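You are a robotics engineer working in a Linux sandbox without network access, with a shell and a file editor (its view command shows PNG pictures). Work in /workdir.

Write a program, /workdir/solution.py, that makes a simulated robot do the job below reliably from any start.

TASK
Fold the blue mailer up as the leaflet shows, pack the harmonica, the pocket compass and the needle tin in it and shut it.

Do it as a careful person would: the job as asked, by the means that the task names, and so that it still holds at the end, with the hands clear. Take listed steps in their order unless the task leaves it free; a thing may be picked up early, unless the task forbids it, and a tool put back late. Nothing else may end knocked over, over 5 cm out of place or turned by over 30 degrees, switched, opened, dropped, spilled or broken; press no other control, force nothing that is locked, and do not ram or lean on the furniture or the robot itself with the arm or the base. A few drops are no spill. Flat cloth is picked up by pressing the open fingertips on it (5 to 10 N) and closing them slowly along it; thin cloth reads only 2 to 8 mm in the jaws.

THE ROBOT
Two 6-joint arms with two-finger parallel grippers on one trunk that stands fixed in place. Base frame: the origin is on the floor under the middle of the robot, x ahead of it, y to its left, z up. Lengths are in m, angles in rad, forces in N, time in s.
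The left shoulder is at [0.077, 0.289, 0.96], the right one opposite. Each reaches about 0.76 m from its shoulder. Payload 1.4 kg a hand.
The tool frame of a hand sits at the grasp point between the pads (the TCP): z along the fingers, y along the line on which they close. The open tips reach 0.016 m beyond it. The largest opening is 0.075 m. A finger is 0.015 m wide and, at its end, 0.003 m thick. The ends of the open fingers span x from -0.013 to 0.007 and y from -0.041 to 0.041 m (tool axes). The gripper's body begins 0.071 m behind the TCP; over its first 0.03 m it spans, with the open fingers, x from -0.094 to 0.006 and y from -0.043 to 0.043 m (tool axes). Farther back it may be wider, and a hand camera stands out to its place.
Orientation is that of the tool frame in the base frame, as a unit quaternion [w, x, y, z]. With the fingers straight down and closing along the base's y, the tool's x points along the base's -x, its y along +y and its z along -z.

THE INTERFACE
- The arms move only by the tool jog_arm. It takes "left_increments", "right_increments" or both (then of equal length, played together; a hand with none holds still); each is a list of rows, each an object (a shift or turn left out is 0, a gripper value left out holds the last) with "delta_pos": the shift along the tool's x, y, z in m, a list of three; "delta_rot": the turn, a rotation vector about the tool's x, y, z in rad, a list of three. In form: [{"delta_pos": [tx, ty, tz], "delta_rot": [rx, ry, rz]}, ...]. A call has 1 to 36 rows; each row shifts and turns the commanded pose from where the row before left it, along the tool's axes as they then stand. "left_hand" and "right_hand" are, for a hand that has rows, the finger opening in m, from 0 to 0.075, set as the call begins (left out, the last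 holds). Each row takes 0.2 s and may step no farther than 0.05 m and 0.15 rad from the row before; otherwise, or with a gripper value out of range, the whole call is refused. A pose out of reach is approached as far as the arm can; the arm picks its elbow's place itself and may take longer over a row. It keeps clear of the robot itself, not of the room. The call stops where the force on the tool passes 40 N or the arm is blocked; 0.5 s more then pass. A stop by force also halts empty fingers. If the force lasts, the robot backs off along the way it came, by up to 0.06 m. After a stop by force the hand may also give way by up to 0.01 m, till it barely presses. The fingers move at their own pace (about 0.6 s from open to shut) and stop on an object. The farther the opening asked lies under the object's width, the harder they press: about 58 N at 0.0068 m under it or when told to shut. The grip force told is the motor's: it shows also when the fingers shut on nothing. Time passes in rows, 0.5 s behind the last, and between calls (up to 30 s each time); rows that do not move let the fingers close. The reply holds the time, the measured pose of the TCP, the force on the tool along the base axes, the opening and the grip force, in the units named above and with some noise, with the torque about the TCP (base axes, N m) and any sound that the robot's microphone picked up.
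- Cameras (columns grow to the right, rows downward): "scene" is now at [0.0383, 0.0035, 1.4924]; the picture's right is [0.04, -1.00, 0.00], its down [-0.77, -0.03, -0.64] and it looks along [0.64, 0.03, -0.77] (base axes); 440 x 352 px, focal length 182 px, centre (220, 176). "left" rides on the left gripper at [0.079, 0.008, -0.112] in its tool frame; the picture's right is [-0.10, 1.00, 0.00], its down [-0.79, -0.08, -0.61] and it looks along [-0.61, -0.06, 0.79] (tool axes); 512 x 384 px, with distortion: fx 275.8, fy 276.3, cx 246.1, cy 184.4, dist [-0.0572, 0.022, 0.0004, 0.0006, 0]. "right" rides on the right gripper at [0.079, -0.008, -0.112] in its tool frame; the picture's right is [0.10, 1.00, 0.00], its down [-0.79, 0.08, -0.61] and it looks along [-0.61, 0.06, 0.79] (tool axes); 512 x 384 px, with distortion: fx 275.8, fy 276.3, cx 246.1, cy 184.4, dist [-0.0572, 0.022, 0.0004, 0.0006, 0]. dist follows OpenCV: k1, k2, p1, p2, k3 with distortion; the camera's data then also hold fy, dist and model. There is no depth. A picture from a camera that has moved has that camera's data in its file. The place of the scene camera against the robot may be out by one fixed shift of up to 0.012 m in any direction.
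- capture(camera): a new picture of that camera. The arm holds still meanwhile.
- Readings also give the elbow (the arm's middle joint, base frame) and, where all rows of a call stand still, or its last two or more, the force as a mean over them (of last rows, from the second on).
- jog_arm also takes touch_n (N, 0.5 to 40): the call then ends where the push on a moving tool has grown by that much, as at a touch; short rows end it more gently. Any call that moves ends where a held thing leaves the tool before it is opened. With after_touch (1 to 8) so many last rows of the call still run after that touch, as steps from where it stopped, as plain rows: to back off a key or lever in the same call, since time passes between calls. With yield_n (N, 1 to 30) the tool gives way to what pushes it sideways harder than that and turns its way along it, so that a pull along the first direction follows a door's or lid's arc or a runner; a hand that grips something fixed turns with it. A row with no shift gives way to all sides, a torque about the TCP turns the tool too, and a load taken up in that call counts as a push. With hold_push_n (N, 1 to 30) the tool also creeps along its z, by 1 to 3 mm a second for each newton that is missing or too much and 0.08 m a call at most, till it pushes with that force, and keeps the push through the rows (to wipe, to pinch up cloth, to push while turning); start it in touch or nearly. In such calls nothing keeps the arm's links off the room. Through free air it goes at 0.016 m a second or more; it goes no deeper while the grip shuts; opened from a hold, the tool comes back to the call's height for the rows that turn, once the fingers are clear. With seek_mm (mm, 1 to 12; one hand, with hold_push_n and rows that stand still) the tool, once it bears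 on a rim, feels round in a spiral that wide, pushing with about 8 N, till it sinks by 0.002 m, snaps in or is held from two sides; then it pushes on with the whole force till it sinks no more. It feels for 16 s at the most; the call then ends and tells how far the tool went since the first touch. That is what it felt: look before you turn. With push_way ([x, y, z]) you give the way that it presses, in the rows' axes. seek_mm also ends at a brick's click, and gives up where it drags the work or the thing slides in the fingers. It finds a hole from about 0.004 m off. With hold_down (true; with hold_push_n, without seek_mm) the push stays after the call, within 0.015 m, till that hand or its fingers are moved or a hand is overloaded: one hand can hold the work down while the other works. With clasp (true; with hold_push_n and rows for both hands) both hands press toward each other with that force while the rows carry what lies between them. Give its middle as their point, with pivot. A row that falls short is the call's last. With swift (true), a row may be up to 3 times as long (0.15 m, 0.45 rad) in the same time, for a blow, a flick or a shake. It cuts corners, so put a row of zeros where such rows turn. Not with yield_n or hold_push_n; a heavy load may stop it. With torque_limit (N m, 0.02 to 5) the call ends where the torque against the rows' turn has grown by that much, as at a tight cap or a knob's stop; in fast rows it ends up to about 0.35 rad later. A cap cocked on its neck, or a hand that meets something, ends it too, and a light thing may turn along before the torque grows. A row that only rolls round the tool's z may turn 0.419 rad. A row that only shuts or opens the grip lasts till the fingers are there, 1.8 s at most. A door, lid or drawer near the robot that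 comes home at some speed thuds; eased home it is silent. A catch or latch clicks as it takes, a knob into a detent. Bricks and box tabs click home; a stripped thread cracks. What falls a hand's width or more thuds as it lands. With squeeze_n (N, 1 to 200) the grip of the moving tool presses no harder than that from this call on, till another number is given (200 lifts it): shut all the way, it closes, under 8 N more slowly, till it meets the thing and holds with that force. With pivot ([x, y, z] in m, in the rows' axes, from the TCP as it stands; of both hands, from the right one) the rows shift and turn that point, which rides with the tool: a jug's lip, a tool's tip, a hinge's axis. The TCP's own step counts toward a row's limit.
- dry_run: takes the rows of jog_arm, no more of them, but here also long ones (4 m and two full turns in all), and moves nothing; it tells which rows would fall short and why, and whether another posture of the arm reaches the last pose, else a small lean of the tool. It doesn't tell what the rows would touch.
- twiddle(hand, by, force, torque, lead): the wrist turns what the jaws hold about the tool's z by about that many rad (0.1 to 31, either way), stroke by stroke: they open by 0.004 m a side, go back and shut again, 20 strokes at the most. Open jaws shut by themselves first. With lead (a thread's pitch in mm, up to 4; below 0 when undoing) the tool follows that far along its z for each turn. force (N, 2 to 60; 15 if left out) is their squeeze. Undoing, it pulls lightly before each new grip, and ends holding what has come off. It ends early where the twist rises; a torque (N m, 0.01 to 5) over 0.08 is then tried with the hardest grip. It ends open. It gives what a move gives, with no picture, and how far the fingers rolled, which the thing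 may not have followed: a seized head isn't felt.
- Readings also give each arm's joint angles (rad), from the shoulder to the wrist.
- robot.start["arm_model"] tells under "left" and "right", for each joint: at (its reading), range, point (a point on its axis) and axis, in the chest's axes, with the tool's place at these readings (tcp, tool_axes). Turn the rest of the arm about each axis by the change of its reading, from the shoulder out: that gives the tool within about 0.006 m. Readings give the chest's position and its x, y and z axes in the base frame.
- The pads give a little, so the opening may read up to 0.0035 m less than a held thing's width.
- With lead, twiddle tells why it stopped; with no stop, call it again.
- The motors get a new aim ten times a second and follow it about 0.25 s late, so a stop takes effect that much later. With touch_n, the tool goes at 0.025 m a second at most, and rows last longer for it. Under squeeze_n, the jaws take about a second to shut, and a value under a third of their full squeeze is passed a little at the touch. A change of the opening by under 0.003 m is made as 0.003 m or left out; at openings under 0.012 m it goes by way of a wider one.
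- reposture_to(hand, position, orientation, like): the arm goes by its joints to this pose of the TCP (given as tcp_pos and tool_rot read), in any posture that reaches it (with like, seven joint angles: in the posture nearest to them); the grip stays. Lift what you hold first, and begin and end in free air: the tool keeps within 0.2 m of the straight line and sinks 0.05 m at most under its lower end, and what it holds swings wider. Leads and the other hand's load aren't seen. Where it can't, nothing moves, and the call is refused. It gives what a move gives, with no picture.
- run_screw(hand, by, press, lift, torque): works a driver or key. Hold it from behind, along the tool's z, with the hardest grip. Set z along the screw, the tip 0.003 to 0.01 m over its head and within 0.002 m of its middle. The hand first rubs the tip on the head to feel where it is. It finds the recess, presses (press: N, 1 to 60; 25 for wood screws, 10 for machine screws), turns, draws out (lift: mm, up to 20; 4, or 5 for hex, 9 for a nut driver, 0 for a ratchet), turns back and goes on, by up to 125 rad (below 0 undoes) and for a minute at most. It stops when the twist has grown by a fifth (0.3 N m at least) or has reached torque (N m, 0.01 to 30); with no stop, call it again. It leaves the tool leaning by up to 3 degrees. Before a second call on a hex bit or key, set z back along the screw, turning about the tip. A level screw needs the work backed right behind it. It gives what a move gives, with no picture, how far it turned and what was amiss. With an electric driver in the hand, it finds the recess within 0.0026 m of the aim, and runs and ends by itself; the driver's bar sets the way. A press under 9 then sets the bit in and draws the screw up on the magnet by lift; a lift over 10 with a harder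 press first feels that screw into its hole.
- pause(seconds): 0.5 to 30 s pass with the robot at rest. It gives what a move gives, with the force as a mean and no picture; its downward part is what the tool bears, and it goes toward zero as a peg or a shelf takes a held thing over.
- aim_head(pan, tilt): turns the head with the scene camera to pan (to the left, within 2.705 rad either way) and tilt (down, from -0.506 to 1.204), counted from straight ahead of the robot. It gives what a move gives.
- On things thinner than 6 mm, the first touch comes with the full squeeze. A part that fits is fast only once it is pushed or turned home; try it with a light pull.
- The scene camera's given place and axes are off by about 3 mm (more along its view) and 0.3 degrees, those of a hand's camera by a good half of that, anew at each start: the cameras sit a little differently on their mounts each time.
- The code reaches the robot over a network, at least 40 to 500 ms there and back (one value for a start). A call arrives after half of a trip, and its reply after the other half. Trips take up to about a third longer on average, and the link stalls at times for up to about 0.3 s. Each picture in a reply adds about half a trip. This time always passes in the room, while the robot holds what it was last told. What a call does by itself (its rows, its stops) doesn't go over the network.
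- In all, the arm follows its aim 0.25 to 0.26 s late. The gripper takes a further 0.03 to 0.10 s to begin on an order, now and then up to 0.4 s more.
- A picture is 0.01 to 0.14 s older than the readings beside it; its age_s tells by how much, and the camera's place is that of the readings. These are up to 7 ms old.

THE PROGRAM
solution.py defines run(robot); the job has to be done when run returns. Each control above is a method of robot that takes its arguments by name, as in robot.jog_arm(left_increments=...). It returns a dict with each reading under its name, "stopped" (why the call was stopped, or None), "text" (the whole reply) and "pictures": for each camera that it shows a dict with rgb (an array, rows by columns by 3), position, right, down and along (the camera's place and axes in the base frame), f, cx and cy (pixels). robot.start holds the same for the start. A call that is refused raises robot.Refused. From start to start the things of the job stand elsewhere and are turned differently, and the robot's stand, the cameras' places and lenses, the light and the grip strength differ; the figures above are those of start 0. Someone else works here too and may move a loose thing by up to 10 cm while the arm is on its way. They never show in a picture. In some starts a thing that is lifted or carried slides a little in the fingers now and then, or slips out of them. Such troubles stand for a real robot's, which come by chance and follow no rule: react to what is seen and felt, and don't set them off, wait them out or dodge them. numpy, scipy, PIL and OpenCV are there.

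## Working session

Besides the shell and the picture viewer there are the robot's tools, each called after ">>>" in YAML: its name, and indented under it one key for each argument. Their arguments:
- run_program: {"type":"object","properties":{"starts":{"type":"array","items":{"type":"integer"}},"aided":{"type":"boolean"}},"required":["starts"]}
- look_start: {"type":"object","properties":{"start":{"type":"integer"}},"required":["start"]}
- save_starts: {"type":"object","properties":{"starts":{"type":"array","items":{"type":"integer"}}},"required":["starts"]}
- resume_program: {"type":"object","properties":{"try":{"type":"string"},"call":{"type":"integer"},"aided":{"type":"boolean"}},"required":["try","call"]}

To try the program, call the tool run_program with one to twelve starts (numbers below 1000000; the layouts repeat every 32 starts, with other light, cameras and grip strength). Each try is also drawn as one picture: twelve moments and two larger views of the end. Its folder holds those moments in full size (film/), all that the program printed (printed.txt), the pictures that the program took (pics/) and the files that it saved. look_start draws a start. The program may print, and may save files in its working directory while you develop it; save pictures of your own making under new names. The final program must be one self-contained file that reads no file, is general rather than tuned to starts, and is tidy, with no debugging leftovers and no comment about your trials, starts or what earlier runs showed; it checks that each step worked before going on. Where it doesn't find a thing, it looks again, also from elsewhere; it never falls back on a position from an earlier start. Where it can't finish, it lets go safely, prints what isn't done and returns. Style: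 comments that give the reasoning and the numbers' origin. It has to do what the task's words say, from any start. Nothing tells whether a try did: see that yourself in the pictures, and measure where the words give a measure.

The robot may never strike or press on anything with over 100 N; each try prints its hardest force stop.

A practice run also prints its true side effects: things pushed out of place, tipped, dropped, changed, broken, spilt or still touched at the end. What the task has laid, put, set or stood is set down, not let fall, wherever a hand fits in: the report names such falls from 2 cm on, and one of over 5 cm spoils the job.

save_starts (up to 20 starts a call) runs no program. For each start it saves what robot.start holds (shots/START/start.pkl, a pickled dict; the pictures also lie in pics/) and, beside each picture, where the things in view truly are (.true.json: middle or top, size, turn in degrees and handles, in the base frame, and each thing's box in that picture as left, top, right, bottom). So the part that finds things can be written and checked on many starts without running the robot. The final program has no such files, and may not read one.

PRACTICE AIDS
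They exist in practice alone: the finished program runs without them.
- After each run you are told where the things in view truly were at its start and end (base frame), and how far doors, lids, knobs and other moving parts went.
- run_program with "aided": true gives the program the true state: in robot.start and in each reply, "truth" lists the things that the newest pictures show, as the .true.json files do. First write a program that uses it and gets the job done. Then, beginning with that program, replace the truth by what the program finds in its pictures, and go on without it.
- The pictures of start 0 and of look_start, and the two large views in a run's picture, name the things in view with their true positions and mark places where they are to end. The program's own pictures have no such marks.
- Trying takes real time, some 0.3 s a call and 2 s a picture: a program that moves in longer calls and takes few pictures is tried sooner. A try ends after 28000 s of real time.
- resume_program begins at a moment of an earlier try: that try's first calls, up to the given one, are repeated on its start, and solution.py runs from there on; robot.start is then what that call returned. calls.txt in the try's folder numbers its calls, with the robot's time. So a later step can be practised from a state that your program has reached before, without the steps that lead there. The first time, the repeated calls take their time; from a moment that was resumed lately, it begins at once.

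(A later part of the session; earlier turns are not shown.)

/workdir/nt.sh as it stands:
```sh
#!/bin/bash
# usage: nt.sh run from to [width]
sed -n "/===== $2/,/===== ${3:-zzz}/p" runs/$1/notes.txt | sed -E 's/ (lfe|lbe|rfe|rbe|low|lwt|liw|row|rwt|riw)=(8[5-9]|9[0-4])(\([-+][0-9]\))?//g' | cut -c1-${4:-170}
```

```bash
cd /workdir && ./nt.sh 083_start42 fold_front "" 220 | head -60; echo; awk '$1>=630 && $1<=712' runs/083_start42/log.txt | cut -c1-150
```

```text
383 ===== fold_front
390 M hold<fold_front err -0 1 0.5 (prior 2 1 0.6) fw=26 bw=86 l=-8 tf=18 lbe=-14(+5) rbe=-14 misfit 0.01
400 M push_wall<fold_front err -4 3 0.9 (prior -0 1 0.5) fw=26 bw=86(+5) l=-8(-5) tf=18 lbe=-14(+4) rfe=0(-3) rbe=-14(+6) misfit 0.02
430 M check<fold_front err -1 -1 -0.1 (prior -5 1 -1.1) fw=87(+3) bw=86 l=-8 tf=18 lfe=-11 lbe=-14(+4) rfe=-11(-3) rbe=-14 rlw=0(+3) misfit 0.00
430 == checkpoint fold_front t None
430 ===== right_ears
437 M pinch<pinch_front err -0 2 0.0 (prior -1 -1 -0.1) fw=87 bw=86 l=-8 tf=18(+4) lfe=-11 lbe=-14(+4) rfe=-11(-3) rbe=-14 misfit 0.01
445    pinch front wall left 2.5
454 M push_flap<fold_ears err -1 -0 0.8 (prior -0 -0 0.0) fw=90(+4) bw=82 l=-8 tf=18 lfe=-11 lbe=-14 rfe=-11(-3) rbe=-14 misfit 0.01
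488 M check<fold_ears err 2 -2 0.6 (prior -1 -0 0.8) fw=91 bw=82 l=-8(+3) tf=18 lfe=-11 lbe=-14 rbe=-14 misfit 0.00
494 M push_flap<fold_ears err -0 0 0.6 (prior 2 -2 0.6) fw=91 bw=82 l=-8 tf=18(+4) lfe=-11 lbe=-14 rbe=-14 misfit 0.00
529 M check<fold_ears err 0 -1 0.8 (prior -3 -6 -1.4) fw=91(+3) bw=80 l=-8 tf=18 lfe=-11 lbe=-14 rfe=69(+15) rbe=73(+10) misfit 0.00
532 == checkpoint right_ears t 739.5
532 ===== left_ears
539 M pinch<pinch_front err -0 -1 0.0 (prior 1 -1 0.8) fw=87(+3) bw=80 l=-8 tf=18(+5) lfe=-11 lbe=-14 rfe=69(+15) rbe=72(+7) misfit 0.02
548    pinch front wall right 2.5
557 M push_flap<fold_ears err -1 1 -0.1 (prior 2 -4 -0.0) fw=90 bw=79 l=-8 tf=18(+5) lfe=-11 lbe=-14 rfe=69(+15) rbe=72(+4) misfit 0.02
592 M check<fold_ears err 1 1 -0.4 (prior -1 2 -0.1) fw=89 bw=79 l=-8 tf=18(+4) lbe=-14 rfe=69(+14) rbe=72 misfit 0.01
597 M push_flap<fold_ears err -0 1 -0.3 (prior 1 1 -0.4) fw=89 bw=79 l=-8 tf=18(+4) lbe=-14 rfe=69(+14) rbe=72 misfit 0.01
631 M check<fold_ears err -1 1 -0.1 (prior -3 8 2.7) fw=90 bw=84 l=-8 tf=18 lfe=81(+3) lbe=73(+14) rfe=69(+14) rbe=72 misfit 0.01
634 == checkpoint left_ears t 879.0
634 ===== right_side
641 M pinch<pinch_ear err 1 0 0.2 (prior 1 -1 -2.1) fw=87 bw=84 l=-8 tf=18(+4) lfe=81(+3) lbe=73(+5) rfe=69(+14) rbe=72(+5) misfit 0.01
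650    pinch left back ear left 2.2
658 M tilt_up<fold_side err -2 -1 0.7 (prior -2 3 -1.8) fw=87 bw=90 l=-8 tf=18 lfe=81(+3) rfe=69(+14) rbe=72(+6) misfit 0.00
693 M right_front<fold_side err -3 3 -0.4 (prior -7 0 -5.3) fw=87 bw=89 l=-8 tf=18 lfe=81(+3) rfe=69(+14) rbe=73 row=15(-11) rwt=20(-14) riw=-1(+7) misfit 0.01
703 M roll_in<fold_side err -3 -1 0.0 (prior -12 5 -5.4) fw=87 bw=90 l=-8(+5) tf=18 lfe=81(+3) lbe=81(+10) rfe=69(+14) rbe=73(+5) rwt=20(-10) riw=-1(+10) misfit 0.01
709 M roll_in<fold_side err -4 0 -0.1 (prior -3 -1 0.0) fw=87(+4) bw=90(-3) l=-8(+6) tf=18 lfe=81(+3) lbe=81(+10) rfe=69(+14) rbe=73(+8) rwt=20(-9) riw=-1(+12) misfit 0.01
709 709 trouble: the right side has not come up @ roll_in:1864<fold_side:2056
721 M insist err 1 -1 -0.4 (prior -3 2 -1.1) fw=87(+3) bw=86 l=-8 tf=18(+5) lfe=81(+3) lbe=73(+12) rfe=69(+14) rbe=72(+8) rwt=20(-14) riw=-1(+13) misfit 0.01
727 M pinch<pinch_ear err 0 1 -0.6 (prior 1 -1 -0.4) fw=87(+3) bw=86 l=-8 tf=18(+6) lfe=81(+3) lbe=73(+6) rfe=69(+14) rbe=72(+5) rwt=20(-14) riw=-1(+12) misfit 0.01
735    pinch left back ear left 2.2
743 M tilt_up<fold_side err -2 0 0.1 (prior -3 -0 -0.6) fw=87 bw=90 l=-8 tf=18 lfe=81 rfe=69(+14) rbe=72(+8) rwt=19(-14) riw=-1(+15) misfit 0.00
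779 M right_front<fold_side err -4 3 -0.7 (prior -20 2 -9.9) fw=87 bw=91 l=-8 tf=18(+3) lfe=81 lbe=82(+9) rfe=70(+14) rbe=73(+10) row=8(-5) rwt=28(-21) riw=-1(+18) misfit 0.01
785 M right_front<fold_side err -3 2 -0.5 (prior -4 3 -0.7) fw=87(-4) bw=92 l=-8 tf=18(+3) lfe=81 lbe=82(+9) rfe=70(+14) rbe=73 row=-0(+3) rwt=28(-22) riw=-1(+18) misfit 0.01
795 M roll_in<fold_side err -6 1 -1.4 (prior -18 1 -8.5) fw=87 bw=92 l=-8 tf=18 lfe=81 lbe=74(+17) rfe=70(+14) rbe=72(+3) row=-0(+59) rwt=28(-23) riw=-1(+10) misfit 0.02
800 M roll_in<fold_side err -3 -0 -0.5 (prior -6 1 -1.4) fw=87(-20) bw=92 l=-8 tf=18 lfe=81 lbe=74(+17) rfe=70(+13) rbe=72(+7) row=-0(+95) rwt=28(-21) riw=-1(+12) misfit 0.01
822    >> 1114.1 stopped in row 2 (right hand): the arm was blocked; the commanded pose is now the measured one
823    >> 1116.3 stopped in row 5 (right hand): the arm was blocked; the commanded pose is now the measured one
824    >> 1117.9 stopped in row 2 (right hand): the arm was blocked; the commanded pose is now the measured one
824 824 trouble: stopped in row 2 (right hand): the arm was blocked; the commanded pose is now the measured one @ follow:383<steer:1123<roll_in:1868<fold_side:2056
836 M insist err 1 -1 0.2 (prior -7 1 -2.5) fw=87 bw=87 l=-8(-3) tf=18(+7) lfe=80 lbe=72(+10) rfe=70(+14) rbe=46(+30) row=1(+9) rwt=28(-82) riw=-0(+93) rlw=1(-4) misfit 0.01
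842 M pinch<pinch_ear err -2 1 -0.3 (prior 1 -1 0.2) fw=87(+5) bw=87(+5) l=-8(-3) tf=18(+14) lfe=80 lbe=72(+6) rfe=70(+14) rbe=46(+30) row=1(+9) rwt=28(-82) riw=-0(+92) rlw=1(-7) misfit 0.01
852    pinch left back ear left 2.2
854 854 trouble: the right hand cannot reach [ 0.6 -0.2  0.8] (73 mm) @ posture:233<travel:1082<approach:1574<tilt_up:1713<fold_side:2053
863 M insist err 1 -1 0.0 (prior -13 7 -8.3) fw=87(+4) bw=82 l=-8(-5) tf=18(+8) lfe=80 lbe=73(+4) rfe=70(+13) rbe=46(+23) rwt=28(-8) riw=-0(+31) rlw=1(-7) misfit 0.01
869 M pinch<pinch_ear err -0 0 -0.4 (prior 1 -1 0.0) fw=87 bw=82(+5) l=-8 tf=18(+21) lfe=80(+4) lbe=73(+4) rfe=70(+13) rbe=46(+23) row=1(+3) rwt=28(-8) riw=-0(+30) rlw=1(-6) misfit 0.01
877    pinch left back ear left 2.2
879 879 trouble: the right hand cannot reach [ 0.6 -0.2  0.8] (119 mm) @ posture:233<travel:1082<approach:1574<tilt_up:1713<fold_side:2053
884 TROUBLE the right hand cannot reach [ 0.6 -0.2  0.8] (119 mm) @ insist:2160<steps:2218

632 876.1 r L[ 0 -1 -2] 0.0 R[2 0 0] 2.5 ease:1133<let_go:1136<fold_ears:2040
633 877.5 r L[ 0 -1 -2] 0.0 R[0 2 0] 29.4 rest:392<rest:2258<let_go:1137
634 879.0 r L[ 0  0 -1] 0.0 R[ 0  0 -1] 29.4 let_go:1139<fold_ears:2040<insist:2152
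635 882.4 r L[ 0 -1 -1] 0.0 R[ 0 -1 -1] 29.4 travel:1111<aside:1118<pinch:1606
636 887.1 l L[ 0 -1  0] 36.1 R[1 0 0] 29.4 travel:1111<approach:1574<pinch:1607
637 888.0 l L[0 0 0] 36.1 R[ 0  0 -2] 29.4 rest:392<rest:2258<settle:396
638 889.1 l L[0 0 0] 36.1 R[0 1 0] 29.4 rest:392<rest:2258<settle:413
642 891.7 l L[-2  2  0] 36.1 R[ 0  0 -1] 29.4 pinch:1610<pinch_ear:1648<fold_side:2050
643 892.6 l L[-2  1  0] 36.1 R[ 1  1 -1] 29.4 rest:392<rest:2258<settle:396
644 893.7 l L[-1  0 -1] 36.1 R[ 1 -1 -1] 29.4 rest:392<rest:2258<settle:413
645 895.4 l L[-2  1  2] 36.1 R[ 0  0 -1] 29.4 pinch:1612<pinch_ear:1648<fold_side:2050
646 896.3 l L[-1  1  1] 36.1 R[ 0  1 -1] 29.4 rest:392<rest:2258<settle:396
647 897.4 l L[ 1 -2 -1] 36.1 R[0 0 0] 29.4 rest:392<rest:2258<settle:413
648 898.5 l L[ 2 -1  0] 36.1 R[ 1  1 -1] 29.4 rest:392<rest:2258<settle:413
649 899.6 l L[ 2 -1 -1] 8.1 R[0 0 0] 29.4 rest:392<rest:2258<close_on:1619
650 901.1 l L[ 0 -1  0] 2.2 R[0 1 0] 29.4 rest:392<rest:2258<close_on:1620
651 902.2 l L[ 1 -1 -1] 2.2 R[0 0 0] 29.4 carry:1656<pinch_ear:1649<fold_side:2050
652 903.5 l L[ 1 -1  8] 2.2 R[-1  0 -1] 29.4 press_down:1666<fold_side:2051<insist:2152
653 906.6 r L[ 1 -1  6] 2.2 R[1 0 1] 39.5 travel:1111<approach:1574<tilt_up:1713
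654 907.5 r L[ 2 -1  7] 2.2 R[1 0 1] 39.5 rest:392<rest:2258<settle:396
655 908.6 r L[2 0 6] 2.2 R[2 0 0] 39.5 rest:392<rest:2258<settle:413
659 911.9 l L[ 2 -1  0] 2.2 R[1 0 0] 39.5 roll_box:1673<tilt_up:1716<fold_side:2053
660 912.8 l L[2 0 0] 2.2 R[ 1  0 -1] 39.5 rest:392<rest:2258<settle:396
661 913.9 l L[-1  1  1] 2.2 R[ 1  0 -1] 39.5 rest:392<rest:2258<settle:413
662 915.0 l L[ 0  0 -1] 2.2 R[ 1 -1 -1] 39.5 rest:392<rest:2258<settle:413
663 916.8 r L[ 0  0 -1] 2.2 R[-2  1  0] 39.5 tilt_up:1717<fold_side:2053<insist:2152
664 917.7 r L[ 0 -1 -2] 2.2 R[-1  0  0] 39.5 rest:392<rest:2258<settle:396
665 918.8 r L[-1 -1 -2] 2.2 R[ 1  0 -1] 39.5 rest:392<rest:2258<settle:413
666 920.5 r L[ 0  0 -1] 2.2 R[ 1  0 -2] 39.5 tilt_up:1719<fold_side:2053<insist:2152
667 922.5 l L[-1  0  0] 2.2 R[ 1 -1 -1] 39.5 roll_box:1673<tilt_up:1721<fold_side:2053
668 923.4 l L[-2  0  1] 2.2 R[ 1  0 -1] 39.5 rest:392<rest:2258<settle:396
669 924.5 l L[-1  1  1] 2.2 R[ 2 -1 -2] 39.5 rest:392<rest:2258<settle:413
670 925.6 l L[ 1 -1  0] 2.2 R[ 3  0 -1] 39.5 rest:392<rest:2258<settle:413
671 926.9 l L[ 2 -1  6] 2.2 R[ 1  0 -2] 39.5 press_down:1666<tilt_up:1722<fold_side:2053
672 928.0 r L[ 2 -1  7] 2.2 R[ 0 -1 -1] 39.5 steer:1123<bend:1735<tilt_up:1729
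673 929.1 r L[2 0 9] 2.2 R[ 2  0 -2] 39.5 steer:1123<bend:1735<tilt_up:1729
674 930.2 r L[ 0  0 10] 2.2 R[ 1  0 -2] 39.8 steer:1123<bend:1735<tilt_up:1729
675 931.3 r L[ 0  0 11] 2.2 R[ 1 -1 -3] 39.8 steer:1123<bend:1735<tilt_up:1729
676 932.4 r L[ 2 -2  7] 2.2 R[ 0 -2 -2] 39.8 steer:1123<bend:1735<tilt_up:1729
677 933.5 r L[ 2 -2  6] 2.2 R[ 0  1 -1] 39.5 steer:1123<bend:1735<tilt_up:1729
678 934.6 r L[ 1 -1  6] 2.2 R[-1  0 -1] 39.5 steer:1123<bend:1735<tilt_up:1729
679 935.7 r L[ 1 -1  7] 2.2 R[-1  0 -1] 39.5 steer:1123<bend:1735<tilt_up:1729
680 936.8 r L[ 0 -2  7] 2.2 R[ 0  0 -1] 39.5 steer:1123<bend:1735<tilt_up:1729
681 937.9 r L[ 1 -2  7] 2.2 R[-1  0  0] 39.5 steer:1123<bend:1735<tilt_up:1729
682 939.0 r L[ 2 -2  7] 2.2 R[0 0 0] 39.5 steer:1123<bend:1735<tilt_up:1729
683 940.1 r L[ 1 -1  8] 2.2 R[-1 -1  0] 39.5 steer:1123<bend:1735<tilt_up:1729
684 941.3 r L[ 0 -1  8] 2.2 R[1 0 0] 39.5 steer:1123<bend:1738<tilt_up:1729
685 942.4 r L[ 1 -1  8] 2.2 R[0 1 0] 39.5 steer:1123<bend:1738<tilt_up:1729
686 943.7 r L[ 1 -1  8] 2.2 R[1 1 0] 39.5 steer:1123<bend:1738<tilt_up:1729
687 946.6 r L[ 2 -1  8] 2.2 R[-1  1  1] 39.5 tilt_up:1730<fold_side:2053<insist:2152
688 951.2 r L[ 1 -1  7] 2.2 R[ 0 -1  1] 0.0 travel:1111<approach:1574<right_front:1837
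689 952.1 r L[1 0 7] 2.2 R[ 0 -2  1] 0.0 rest:392<rest:2258<settle:396
690 953.2 r L[ 1 -1  8] 2.2 R[ 0  1 -1] 0.0 rest:392<rest:2258<settle:413
694 955.9 r L[ 1 -1  7] 2.2 R[-2 -1  0] 0.0 right_front:1838<fold_side:2055<insist:2152
695 956.8 r L[1 0 7] 2.2 R[-2  0  0] 0.0 rest:392<rest:2258<settle:396
696 957.9 r L[1 0 7] 2.2 R[-1  0 -1] 0.0 rest:392<rest:2258<settle:413
697 962.9 r L[ 0  0 10] 2.2 R[ 0  0 -1] 0.0 right_front:1840<fold_side:2055<insist:2152
698 967.1 r L[ 1 -2  8] 2.2 R[-1  0  0] 50.4 travel:1111<approach:1574<roll_in:1861
699 968.0 r L[1 0 8] 2.2 R[0 0 0] 50.4 rest:392<rest:2258<settle:396
700 969.1 r L[1 0 7] 2.2 R[ 2  0 -1] 50.4 rest:392<rest:2258<settle:413
704 971.7 r L[ 0 -1  8] 2.2 R[-1  0  1] 50.4 travel:1111<approach:1574<roll_in:1861
705 972.6 r L[ 1 -1  7] 2.2 R[-2  2  1] 50.4 rest:392<rest:2258<settle:396
706 973.7 r L[ 1 -1  6] 2.2 R[ 2 -1 -2] 50.4 rest:392<rest:2258<settle:413
710 976.5 lr L[0 1 1] 2.2 R[-1  0  0] 50.4 rest:392<rest:2258<withdraw:2135
711 977.6 l L[0 2 0] 2.2 R[-1  0  0] 50.4 ease:1133<let_go:1136<withdraw:2143
712 979.0 l L[-1  1 -1] 18.2 R[0 1 0] 50.4 rest:392<rest:2258<let_go:1137
```

View /workdir/runs/083_start42/film.png

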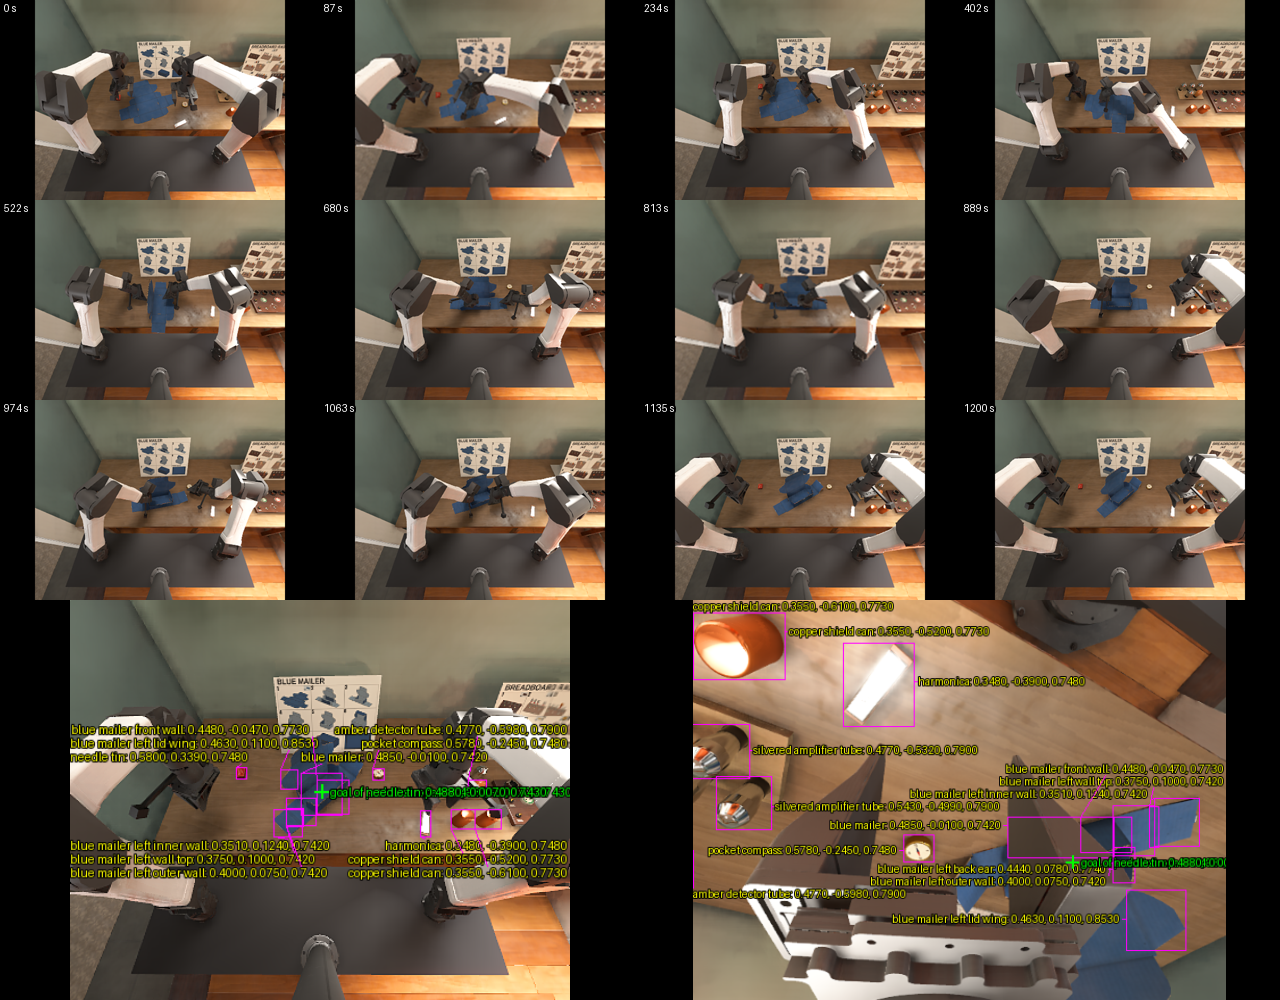

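```bash
cd /workdir && ./nt.sh 083_start36 start_front "" 220 | head -50; echo; ./nt.sh 083_start58 fold_front "" 220 | head -24; echo; ./nt.sh 083_start46 start_front "" 220 | head -40
```

```text
182 ===== start_front
188 M hold<start_flap err 1 -0 -0.1 (prior 1 -1 0.0)  misfit 0.01
197 M lift<start_flap err 0 0 0.0 (prior 1 -0 -0.1)  misfit 0.01
213 M start_flap<start_front err 2 1 -0.1 (prior 0 0 0.0) fw=19 misfit 0.01
221 M hold<start_front err 1 -1 -0.1 (prior 2 1 -0.1) fw=19 misfit 0.01
231 M tilt_up<start_front err 2 1 -0.3 (prior 1 -1 -0.1) fw=19 misfit 0.01
249 M check<start_front err 2 3 -0.3 (prior 2 2 -0.3) fw=26 misfit 0.01
250 == checkpoint start_front t 316.0
250 ===== fold_back
256 M hold<start_flap err 1 0 -0.2 (prior 2 3 -0.3) fw=26 misfit 0.01
267 M lift<start_flap err -2 0 0.1 (prior 1 0 -0.2) fw=26 misfit 0.00
272    >> 343.3 stopped in row 4 (left hand): the force on the tool passed its limit at 40 N (the readings are from after the stop); the commanded pose is now the measured one
287 M start_flap<fold_back err -0 -1 0.3 (prior -2 -1 0.1) fw=26 tf=19(-4) misfit 0.01
295 M hold<fold_back err 0 -1 0.2 (prior -0 -1 0.3) fw=26 tf=19 misfit 0.01
306 M scoop<raise_lid err -1 -2 0.2 (prior 0 -1 0.2) fw=26 tf=19 misfit 0.01
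317    >> 395.0 stopped in row 1 (right hand): the force on the tool passed its limit at 40 N (the readings are from after the stop); the commanded pose is now the measured one
319    pinch tuck flap left 2.1
346 M push_wall<fold_back err -0 -1 -0.6 (prior -1 -4 -0.8) fw=26(-4) bw=41(-3) l=1(+4) tf=16 misfit 0.01
364    >> 454.5 the right forearm leant on something, up to 5 N
365    >> 455.6 the right forearm leant on something, up to 5 N
366    >> 456.6 the right forearm leant on something, up to 5 N
378 M check<fold_back err 1 1 -0.2 (prior -0 1 -0.6) fw=25 bw=87(-6) l=-10(+10) tf=20(-7) lbe=-17(+9) llw=0(+3) rbe=-17(+3) misfit 0.01
378 == checkpoint fold_back t None
378 ===== fold_front
386 M hold<fold_front err 0 1 -0.3 (prior 1 1 -0.2) fw=25 bw=87 l=-10(+3) tf=20(-9) lbe=-17(+10) rbe=-17 misfit 0.01
397 M push_wall<fold_front err -3 5 -0.3 (prior 0 1 -0.3) fw=25 bw=87(+4) l=-10 tf=20(-7) lbe=-17(+10) rfe=0(-3) rbe=-17(+5) misfit 0.02
428 M check<fold_front err 1 -1 0.2 (prior -3 4 -0.3) fw=91(+4) bw=87 l=-10 tf=20 lfe=-27(+8) lbe=-17(+14) rfe=-27(+10) rbe=-17 misfit 0.01
428 == checkpoint fold_front t None
428 ===== right_ears
435 M pinch<pinch_front err 1 1 -0.1 (prior 1 -1 0.2) fw=91 bw=87 l=-10 tf=20 lfe=-27 lbe=-17(+9) rfe=-27 rbe=-17 misfit 0.01
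439    >> 572.0 left hand out of reach, approached as far as the arm can: row 4 (row 4: the arm would meet the robot's body; short by 0.004 m and 0.0 rad)
440 440 trouble: an arm could not follow its path @ send:347<follow:374<pinch:1612<pinch_front:1630<fold_ears:2033
449 M insist err 3 -0 0.1 (prior 1 1 -0.1) fw=91(+7) bw=87(+3) l=-10(-4) tf=20(+3) lfe=-27 lbe=-17(+3) rfe=-27(+32) rbe=-17(-3) rlw=0(-3) misfit 0.01
455 M pinch<pinch_front err 2 0 0.2 (prior 3 -0 0.1) fw=91(+4) bw=87 l=-10 tf=20(+4) lfe=-27 lbe=-17 llw=0(-4) rfe=-27(+34) rbe=-17(-4) rlw=0(-3) misfit 0.01
462    >> 605.1 left hand out of reach, approached as far as the arm can: row 1 (row 1: the arm would meet the robot's body; short by 0.005 m and 0.0 rad)
463 463 trouble: an arm could not follow its path @ send:347<follow:374<rest:392<rest:2258<settle:413<close_on:1618<pinch:1613<pinch_front:1630<fold_ears:2033
471 M insist err 3 1 0.2 (prior 2 0 0.2) fw=91(+7) bw=87(+4) l=-10(-5) tf=20 lfe=-27 lbe=-17 llw=0(-3) rfe=-27(+34) rbe=-17(-3) rlw=0(-4) misfit 0.01
477 M pinch<pinch_front err 2 0 0.3 (prior 3 1 0.2) fw=91(+4) bw=87 l=-10 tf=20(+4) lfe=-27 lbe=-17 rfe=-27(+35) rbe=-17(-3) misfit 0.01
482    >> 634.4 left hand out of reach, approached as far as the arm can: row 3 (row 3: the arm would meet the robot's body; short by 0.006 m and 0.0 rad)
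483 483 trouble: an arm could not follow its path @ send:347<follow:374<pinch:1612<pinch_front:1630<fold_ears:2033
492 M insist err 3 0 0.2 (prior 2 0 0.3) fw=91(+6) bw=87(+3) l=-10(-4) tf=20 lfe=-27 lbe=-17 rfe=-27(+35) rbe=-17(-3) rlw=0(-3) misfit 0.01
498 M pinch<pinch_front err 2 0 0.3 (prior 3 0 0.2) fw=91(+4) bw=87 l=-10 tf=20(+4) lfe=-27 lbe=-17 llw=0(-3) rfe=-27(+35) rbe=-17(-3) misfit 0.01
508    pinch front wall left 2.5
519 M push_flap<fold_ears err -0 1 -0.0 (prior -2 -1 0.0) fw=89(+4) bw=82 l=-10 tf=20(+3) lfe=-27 lbe=-17 llw=0(-4) rfe=-27(+33) rbe=-17 misfit 0.01
552 M check<fold_ears err 1 -0 0.2 (prior -0 1 -0.0) fw=90(+3) bw=82 l=-10 tf=20 lfe=-27 lbe=-17 llw=0(-4) rfe=-27(+111) rbe=-17 misfit 0.01
558 M push_flap<fold_ears err -1 1 -0.0 (prior 1 -0 0.2) fw=90(+3) bw=82 l=-10 tf=20(+3) lfe=-27 lbe=-17 llw=0(-4) rfe=-27(+111) rbe=-17 misfit 0.01
593 M check<fold_ears err -0 0 0.2 (prior 7 -8 1.0) fw=92(+3) bw=87 l=-13(+3) tf=20 lfe=-27 lbe=-17 llw=0(-5) rfe=-27(+111) rbe=5(+3) misfit 0.01
593 593 trouble: the right back ear stands at 8 degrees only @ check:1985<fold_ears:2039
602 TROUBLE the right back ear stands at 8 degrees only @ insist:2160<steps:2218

466 ===== fold_front
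473 M hold<fold_front err -0 1 -0.1 (prior -2 1 -0.0) fw=26 bw=86 l=-8 tf=19(-9) lbe=-13(+14) rbe=-13 misfit 0.02
484 M push_wall<fold_front err -1 7 -0.1 (prior -0 1 -0.1) fw=26 bw=86 l=-8(+3) tf=19(-7) lbe=-13(+17) llw=0(+3) rfe=0(-5) rbe=-13(+5) misfit 0.04
514 M check<fold_front err -0 0 0.4 (prior -1 6 -0.1) fw=94(+3) bw=84 l=-8 tf=19(-7) lfe=-35(+30) lbe=-13(+16) rfe=-35(+21) rbe=-13 misfit 0.03
514 == checkpoint fold_front t None
514 ===== right_ears
521 M pinch<pinch_front err -1 2 0.3 (prior -0 0 0.4) fw=94(-5) bw=84 l=-8 tf=19(+3) lfe=-35(+37) lbe=-13(+14) rfe=-35(+7) rbe=-13 misfit 0.02
526    >> 655.2 left hand out of reach, approached as far as the arm can: row 4 (row 4: the arm would meet the robot's body; short by 0.009 m and 0.0 rad)
527 527 trouble: an arm could not follow its path @ send:347<follow:374<pinch:1612<pinch_front:1630<fold_ears:2033
535 M insist err -0 3 0.7 (prior -1 2 0.3) fw=94(+4) bw=84 l=-8 tf=19(-7) lfe=-35(+38) lbe=-13(+12) rfe=-35(-5) rbe=-13 misfit 0.02
541 M pinch<pinch_front err -1 3 0.5 (prior -0 3 0.7) fw=94(-5) bw=84 l=-8 tf=19(+4) lfe=-35(+38) lbe=-13(+10) rfe=-35 rbe=-13 misfit 0.02
551    pinch front wall left 2.6
562 M push_flap<fold_ears err -0 0 1.4 (prior -0 4 1.0) fw=89(-11) bw=82 l=-8(+4) tf=19 lfe=-35(+34) lbe=-13(+5) rfe=-35 rbe=-13 misfit 0.02
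599 M check<fold_ears err -1 -0 0.8 (prior -4 -5 -0.6) fw=89(-10) bw=82 l=-8 tf=19 lfe=-35(+31) lbe=-13 rbe=-13 misfit 0.02
605 M push_flap<fold_ears err -1 -0 0.4 (prior -1 -0 0.8) fw=89(-12) bw=82 l=-8 tf=19 lfe=-35(+29) lbe=-13 rbe=-13 misfit 0.02
633    >> 797.5 the left forearm leant on something, up to 4 N
634    >> 798.5 the left forearm leant on something, up to 4 N
640 M check<fold_ears err -1 -1 0.6 (prior 13 -15 1.4) fw=92(-12) bw=86 l=-8 tf=19(+3) lfe=-35(+27) lbe=-13(-3) rbe=10(+110) misfit 0.02
643 == checkpoint right_ears t 806.8
643 ===== left_ears
650 M pinch<pinch_front err 0 0 0.3 (prior -1 2 0.6) fw=90(+3) bw=85 l=-8 tf=18(+4) lfe=-35(+33) lbe=-13 rbe=10(+101) misfit 0.01
660    pinch front wall right 2.6
672 M push_flap<fold_ears err -1 1 -0.1 (prior -1 -3 -0.0) fw=90 bw=84 l=-8 tf=18 lfe=-35(+30) lbe=-13 llw=0(+3) rbe=10(+85) misfit 0.01
706 M check<fold_ears err -0 2 -0.0 (prior -1 2 -0.1) fw=90 bw=84 l=-8 tf=18 lfe=-36(+120) lbe=-13 rbe=10(+90) misfit 0.01

258 ===== start_front
265 M hold<start_flap err -3 -0 -0.8 (prior -1 -0 -0.7)  misfit 0.00
276 M lift<start_flap err -1 1 -0.5 (prior -3 1 -0.8)  misfit 0.01
293 M start_flap<start_front err 0 2 -0.5 (prior -1 1 -0.5) fw=20(-4) misfit 0.01
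301 M hold<start_front err -2 -0 -0.6 (prior 0 2 -0.5) fw=20 misfit 0.00
311 M tilt_up<start_front err 0 4 -0.5 (prior -2 -0 -0.6) fw=20 misfit 0.01
328 M check<start_front err 0 5 -0.6 (prior 0 4 -0.5) fw=27 rfe=0(-3) misfit 0.01
329 == checkpoint start_front t 406.2
329 ===== fold_back
336 M hold<start_flap err -2 2 -0.5 (prior 0 5 -0.6) fw=26 rfe=0(-3) misfit 0.00
347 M lift<start_flap err -4 1 -0.7 (prior -2 2 -0.5) fw=26 rfe=0(-3) misfit 0.03
365 M start_flap<fold_back err -2 -1 -0.5 (prior -4 1 -0.7) fw=26 tf=14(-8) rfe=0(-3) misfit 0.01
371 M lift<start_flap err -2 -1 -0.7 (prior -2 -1 -0.5) fw=26 tf=14(-8) lfe=0(-3) rfe=0(-3) misfit 0.01
388 M start_flap<fold_back err -3 1 -0.3 (prior -2 -1 -0.7) fw=26 tf=14(-8) lfe=0(-3) rfe=0(-3) misfit 0.00
394 M lift<start_flap err -3 -2 -0.7 (prior -3 1 -0.3) fw=26 tf=14(-7) lfe=0(-4) rfe=0(-3) misfit 0.00
410 M start_flap<fold_back err -3 -3 0.0 (prior -2 -2 -0.7) fw=26(+5) tf=40(-5) lfe=0(-4) rfe=0(-3) misfit 0.00
418 M hold<fold_back err -1 0 -0.2 (prior -3 -3 0.0) fw=26 tf=40 lfe=0(-4) misfit 0.01
428 M scoop<raise_lid err -3 -0 -0.4 (prior -1 0 -0.2) fw=26 tf=40 lfe=0(-3) misfit 0.01
439    pinch tuck flap left 0.0
439 439 trouble: the left hand has missed the tuck flap @ close_on:1623<scoop:1759<raise_lid:1763<fold_back:2018
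451 M insist err -3 -2 -0.2 (prior -4 3 0.6) fw=26 tf=40 misfit 0.01
456 M hold<fold_back err -1 1 0.1 (prior -3 -2 -0.2) fw=26 tf=40 misfit 0.01
467 M scoop<raise_lid err -2 -0 -0.1 (prior -1 1 0.1) fw=26 l=-0(-3) tf=40(+3) misfit 0.01
478    pinch tuck flap left 0.0
478 478 trouble: the left hand has missed the tuck flap @ close_on:1623<scoop:1759<raise_lid:1763<fold_back:2018
490 M insist err -3 -2 -0.7 (prior -3 1 -1.1) fw=26 tf=40 misfit 0.01
495 M hold<fold_back err -1 0 -0.4 (prior -3 -2 -0.7) fw=26 tf=40 misfit 0.01
504 M scoop<raise_lid err -4 0 -0.5 (prior -1 0 -0.4) fw=26 tf=40 misfit 0.01
515    pinch tuck flap left 0.0
515 515 trouble: the left hand has missed the tuck flap @ close_on:1623<scoop:1759<raise_lid:1763<fold_back:2018
518    >> 629.5 left hand out of reach, approached as far as the arm can: row 1 (row 1: the arm can't take that pose from this posture; short by 0.0 m and 0.052 rad)
527 M insist err -3 -1 -0.7 (prior -4 6 -0.5) fw=26 tf=41 misfit 0.01
532 M hold<fold_back err -1 1 -0.5 (prior -3 -1 -0.7) fw=26 tf=41 misfit 0.01
541 M scoop<raise_lid err -3 0 -0.6 (prior -1 1 -0.5) fw=26 tf=41(+3) misfit 0.01
552    pinch tuck flap left 0.0
552 552 trouble: the left hand has missed the tuck flap @ close_on:1623<scoop:1759<raise_lid:1763<fold_back:2018
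561 TROUBLE the left hand has missed the tuck flap @ insist:2160<steps:2218
```

```bash
cd /workdir && cat dev/b_arm.py
```

```text
@functools.lru_cache(64)
def hand_balls(opening, side):
    """The hand as balls (x, y, z, radius in m, tool axes): fingers, slide, motors, camera on its rod."""
    balls = []
    for y in (-1, 1):
        for x, z, r in ((1, 11, 3), (-2, 2, 5), (-12, -6, 4), (-2, -12, 7), (-24, -17, 6), (-4, -28, 9), (-20, -32, 9),
                        (-38, -33, 8), (-5, -48, 11), (-28, -50, 11), (-50, -50, 11), (-70, -54, 11), (-85, -58, 10)):
            balls.append((x, y * (opening / MM / 2 + r * 0.9), z, r))
        balls.append((-4, y * (opening / MM / 2 + 19), -59, 9))
        balls += [(x, 32 * y, -76, 15) for x in (-16, -44, -72)]
    balls += [(-12, 0, -76, 16), (-76, 0, -76, 16)] + [(-44, 0, z, 32) for z in (-95, -125, -155, -185)]
    balls += [(x, 6 * side, -122, 8) for x in (0, 20, 40, 60)] + [(89, 9 * side, -125, 23)]
    return np.array(balls) * MM


def room_between(a, b):
    return (np.linalg.norm(a[:, None, :3] - b[None, :, :3], axis=2) - a[:, None, 3] - b[None, :, 3]).min()


class Arm:
    """One arm: what it reads, what it was told, and how both differ from where it truly is."""
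    STIFFNESS = np.array([80.0, 80.0, 80.0, 10.0, 10.0, 10.0])      # N m / rad
    FRICTION = np.array([0.25, 1.25, 0.7, 0.6, 0.6, 0.55]) * DEG
    load = np.zeros((0, 4))   # what the hand carries, as balls
    PLAY = np.array([0.13, 0.05, 0.0, 0.02, 0.05, 0.08]) * DEG

    def __init__(self, start, hand):
        self.hand = hand
        self.side = 1 if hand == 'left' else -1
        self.nominal = Chain(start, hand)
        self.correct(np.zeros(12))
        self.q_told = np.array(start[hand + '_joint angles'])[Chain.MOVING]
        self.read(start)
        self.band = np.array([-self.FRICTION, self.FRICTION])
        self.opening = self.gap
        self.anchor()
        self.relax()

    def correct(self, error):
        self.error, self.chain = error, self.nominal.corrected(error)

    def angles(self, pos, rot, near):
        """The links' angles from a pose as read: each trails its motor by the gear's play."""
        q = self.nominal.solve(pos, rot, near, rounds=4)[0]
        return q - self.PLAY * np.tanh((self.q_told - q) / (0.1 * DEG))

    def read(self, reply):
        q = np.array(reply[self.hand + '_joint angles'])[Chain.MOVING]
        self.read_pos = np.array(reply[self.hand + '_tcp_pos'])
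        self.read_rot = rot_of_quat(reply[self.hand + '_tool_rot'])
        self.q = self.angles(self.read_pos, self.read_rot, q)
        self.gap = reply[self.hand + '_finger_gap']
        self.force = np.array(reply[self.hand + '_ft_force'])
        self.grip = reply[self.hand + '_gripper_force']

    def anchor(self):
        """At the start and after a stop, the commanded pose is the measured one."""
        self.told = self.read_pos.copy(), self.read_rot.copy()
        self.q_told = self.q.copy()

    def relax(self):
        """Aim at where the arm is, and push no more."""
        self.q_aim = self.q.copy()
        self.lead = np.zeros(6)
        self.push = np.zeros(6)
        self.tip = np.zeros(3)

    def pose(self, q=None, tip=np.zeros(3)):
        pos, rot = self.chain.pose(self.q if q is None else q)
        return pos + rot @ tip, rot

    def lag(self):
        """Shift and turn that would take the working point from where it is to where it is aimed."""
        (pos, rot), (aim_pos, aim_rot) = self.pose(tip=self.tip), self.pose(self.q_aim, self.tip)
        return np.r_[aim_pos - pos, vec_of(aim_rot @ rot.T)]

    def lacking(self, *ways):
        """The further push along these ways (unit shifts or turns) that would make up the lag along them."""
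        ways = np.array([np.r_[way, np.zeros(6 - len(way))] for way in ways])
        jac = ways @ self.chain.jacobian(self.q, self.tip)
        return np.linalg.solve(jac / self.STIFFNESS @ jac.T, ways @ self.lag())

    def balls(self, q=None, opening=None, loaded=True):
        """The hand, wrist and forearm as balls in the base frame."""
        pos, rot, points, _ = self.chain.links(self.q_aim if q is None else q)
        hand = np.vstack([hand_balls(self.opening if opening is None else opening, self.side), self.load[:None if loaded else 0]])
        hand[:, :3] = hand[:, :3] @ rot.T + pos
        links = [np.r_[points[4], 0.036], np.r_[points[3], 0.042]]
        links += [np.r_[points[3] + s * (points[2] - points[3]), 0.045] for s in (0.25, 0.5)]
        return np.vstack([hand, links])

    def posture(self, pos, rot, tip=np.zeros(3), near=None):
        """Joint readings that put a point of the tool at a true pose."""
        tcp = pos - rot @ tip
        q, miss = self.chain.posture(tcp, rot) if near is None else self.chain.solve(tcp, rot, near)
        if miss > 2 * MM:
            raise Trouble('the %s hand cannot reach %s (%.0f mm)' % (self.hand, np.round(pos, 3), miss / MM))
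        return q

    def reaches(self, pos, rot, tip=(0, 0, 0)):
        """The posture for a pose in a list, or an empty list where it is out of reach or within 3 degrees of a limit."""
        q, miss = self.chain.posture(pos - rot @ np.array(tip) * MM, rot, margin=3 * DEG)
        return [q] if miss < MM else []

    def between(self, postures):
        """Postures from one to the next, a row apart (well under a row's 0.05 m and 0.15 rad)."""
        path = []
        for a, b in zip(postures, postures[1:]):
            speeds = np.array([self.chain.jacobian(a + s * (b - a)) @ (b - a) for s in (0, 0.5, 1)])
            rows = max(np.linalg.norm(speeds[:, :3], axis=1).max() / 0.03, np.linalg.norm(speeds[:, 3:], axis=1).max() / 0.11)
            path += list(np.linspace(a, b, int(rows) + 2)[1:])
        return path

    def learn(self, before):
        """A joint that has just slid in free air rests at the edge of its friction: note how far that lags."""
        moved, lag = self.q - before, self.wanted() - self.q
        for j in np.nonzero(np.abs(moved) > 0.12 * DEG)[0]:
            self.band[int(moved[j] > 0), j] = lag[j]
        half = np.clip((self.band[1] - self.band[0]) / 2, 0.5 * self.FRICTION, 2 * self.FRICTION)
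        self.band = self.band.mean(0) + np.array([-half, half])

    def wanted(self):
        torque = self.chain.jacobian(self.q_aim, self.tip).T @ self.push
        return np.clip(self.q_aim + self.lead + torque / self.STIFFNESS, self.chain.low + 0.01, self.chain.high - 0.01)

    def row(self):
        self.q_told = self.wanted()
        pos, rot = self.nominal.pose(self.q_told)
        old_pos, old_rot = self.told
        shift, spin = old_rot.T @ (pos - old_pos), vec_of(old_rot.T @ rot)
        part = min(1.0, 0.049 / max(np.linalg.norm(shift), 1e-9), 0.148 / max(np.linalg.norm(spin), 1e-9))
        shift, spin = shift * part, spin * part
        self.told = old_pos + old_rot @ shift, old_rot @ rot_of(spin)
        return {'delta_pos': shift.tolist(), 'delta_rot': spin.tolist()}

    def step(self, q, push, tip):
        self.lead = np.clip(self.lead + 6 * (q - self.q_aim), *self.band)
        self.q_aim, self.push, self.tip = q, push, tip
        return self.row()


class Way:
    """A path for a point of the tool (mm, tool axes), with the push (N, N m) that it is to exert on the way."""

    def __init__(self, arm, tip=(0, 0, 0), speed=0.03):
        self.arm, self.speed = arm, speed
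        self.tip = np.array(tip) * MM
        self.q, self.push = arm.q_aim, arm.push
        self.pos, self.rot = arm.pose(self.q, self.tip)
        self.steps = []

    def to(self, pos=None, rot=None, push=None, speed=None, rows=1):
        pos = self.pos if pos is None else np.asarray(pos, float)
        rot = self.rot if rot is None else rot
        push = self.push if push is None else np.r_[push, np.zeros(6 - len(push))]
        speed = speed or self.speed
        spin = vec_of(self.rot.T @ rot)
        n = int(np.ceil(max(rows, np.linalg.norm(pos - self.pos) / speed, np.linalg.norm(spin) / min(0.11, 10 * speed))))
        for s in np.arange(1, n + 1) / n:
            self.q = self.arm.posture(self.pos + s * (pos - self.pos), self.rot @ rot_of(s * spin), self.tip, self.q)
            self.steps.append((self.q, self.push + s * (push - self.push), self.tip))
        self.pos, self.rot, self.push = pos, rot, push
        return self

    def stay(self, rows):
        self.steps += [(self.q, self.push, self.tip)] * rows
        return self

    def by(self, shift, **more):
        return self.to(self.pos + shift, **more)

    def swing(self, pos, rot):
        return self.through([self.arm.posture(pos, rot, self.tip)])

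    def through(self, postures):
        """Through free air by the joints, which can't run into a joint's limit on the way."""
        self.push = np.zeros(6)
        self.steps += [(q, self.push, self.tip) for q in self.arm.between([self.q, *postures])]
        self.q = postures[-1]
        self.pos, self.rot = self.arm.pose(self.q, self.tip)
        return self


class Body:
    def __init__(self, robot):
        self.robot = robot
        self.left, self.right = self.arms = Arm(robot.start, 'left'), Arm(robot.start, 'right')
        self.heard = ''

    def other(self, arm):
        return self.right if arm is self.left else self.left

    def send(self, rows, openings=None, **options):
        args = {arm.hand + '_increments': r for arm, r in rows.items()}
        for arm, opening in (openings or {}).items():
            args[arm.hand + '_hand'] = arm.opening = float(opening)
        reply = self.reply = self.robot.jog_arm(**args, **options)
        for arm in self.arms:
            arm.read(reply)
        self.heard += ' '.join(re.findall(r'heard: .*', reply['text']))
        for line in reply['text'].split('\n'):
            if not line.startswith(('t:', 'left_', 'right_', 'chest', 'head', 'left joints', 'right joints', 'stops so far')):
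                print('   >>', reply['t'], line)
        for arm in rows:
            off = np.linalg.norm(arm.told[0] - arm.read_pos) / MM, np.linalg.norm(vec_of(arm.told[1].T @ arm.read_rot)) / DEG
            if off[0] > 150 or off[1] > 22:
                print('   .. %s ahead %.0f mm %.0f deg' % (arm.hand, *off), np.round((arm.q_told - arm.q) / DEG))
        if 'out of reach' in reply['text']:
            for arm in rows:
                self.reset(arm, reply)
            raise Trouble('an arm could not follow its path')
        if reply['stopped']:
            for arm in self.arms:
                arm.anchor()
        return reply['stopped']

    def reset(self, arm, reply):
        """After a row has fallen short, the commanded pose is unknown: set it to the measured one."""
        pose = (reply[arm.hand + reading] for reading in ('_tcp_pos', '_tool_rot', '_joint angles'))
        with contextlib.suppress(self.robot.Refused):
            self.robot.reposture_to(hand=arm.hand, **dict(zip(('position', 'orientation', 'like'), pose)))
        arm.anchor()

    def follow(self, *ways, openings=None, **options):
        """Play the ways together. One stop may be a mere jolt in the force reading: both arms then take up their
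        aims again. A second one means that something is in the way."""
        count, first, jolts = max(len(way.steps) for way in ways), 0, 0
        while first < count:
            rows, least = {way.arm: [] for way in ways}, 1.0
            for i in range(first, min(first + 36, count)):
                for way in ways:
                    rows[way.arm].append(way.arm.step(*way.steps[min(i, len(way.steps) - 1)]))
                least = min(least, room_between(self.left.balls(), self.right.balls()))
            if least < 0.015:
                print('   !! hands near: %.0f mm' % (least / MM))
            if least < 0:
                raise Trouble('the hands would meet')
            stopped = self.send(rows, openings, **options)
            if not stopped:
                first, openings = first + 36, None
                continue
            # Card that shifts between the jaws is told as lost, too; that only counts for a thing that is carried.
            jolts += 1 if 'held thing' not in stopped else 2 if any(len(way.arm.load) for way in ways) else 0.3
            if jolts > 1:
                for arm in self.arms:
                    arm.relax()
                raise Trouble(stopped)
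            row = re.search(r'row (\d+)', stopped)
            first = min(count - 1, first + max(0, int(row.group(1)) - 2 if row else 0))
            for way in ways:
                way.arm.q_aim, way.arm.push, way.arm.tip = way.steps[min(first, len(way.steps) - 1)]
            self.send({arm: [arm.row() for _ in range(5)] for arm in self.arms})

    def rest(self, *arms, rows=1, opening=None, **options):
        ways = [Way(arm, arm.tip / MM).stay(rows) for arm in arms]
        self.follow(*ways, openings=None if opening is None else dict.fromkeys(arms, opening), **options)

    def settle(self, *arms, within=1.0 * MM, rounds=4):
        """In free air: nudge each joint across its friction until the hand is where it was aimed."""
        self.rest(*arms)
        for _ in range(rounds):
            before = {}
            for arm in arms:
                lag = arm.lag()
                if np.linalg.norm(lag[:3]) < within and np.linalg.norm(lag[3:]) < 1.2 * DEG:
                    continue
                miss, behind = arm.q_aim - arm.q, arm.wanted() - arm.q
                lever = np.linalg.norm(arm.chain.jacobian(arm.q, arm.tip)[:3], axis=0) + 0.03
                for j in np.nonzero(np.abs(miss) * lever > 0.4 * within)[0]:
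                    way = int(miss[j] > 0)
                    if (behind[j] - arm.band[way, j]) * miss[j] > 0:
                        arm.band[way, j] = behind[j]
                    arm.lead[j] = arm.band[way, j]
                before[arm] = arm.q
            if not before:
                break
            self.rest(*before, rows=2)
            for arm, q in before.items():
                arm.learn(q)
```

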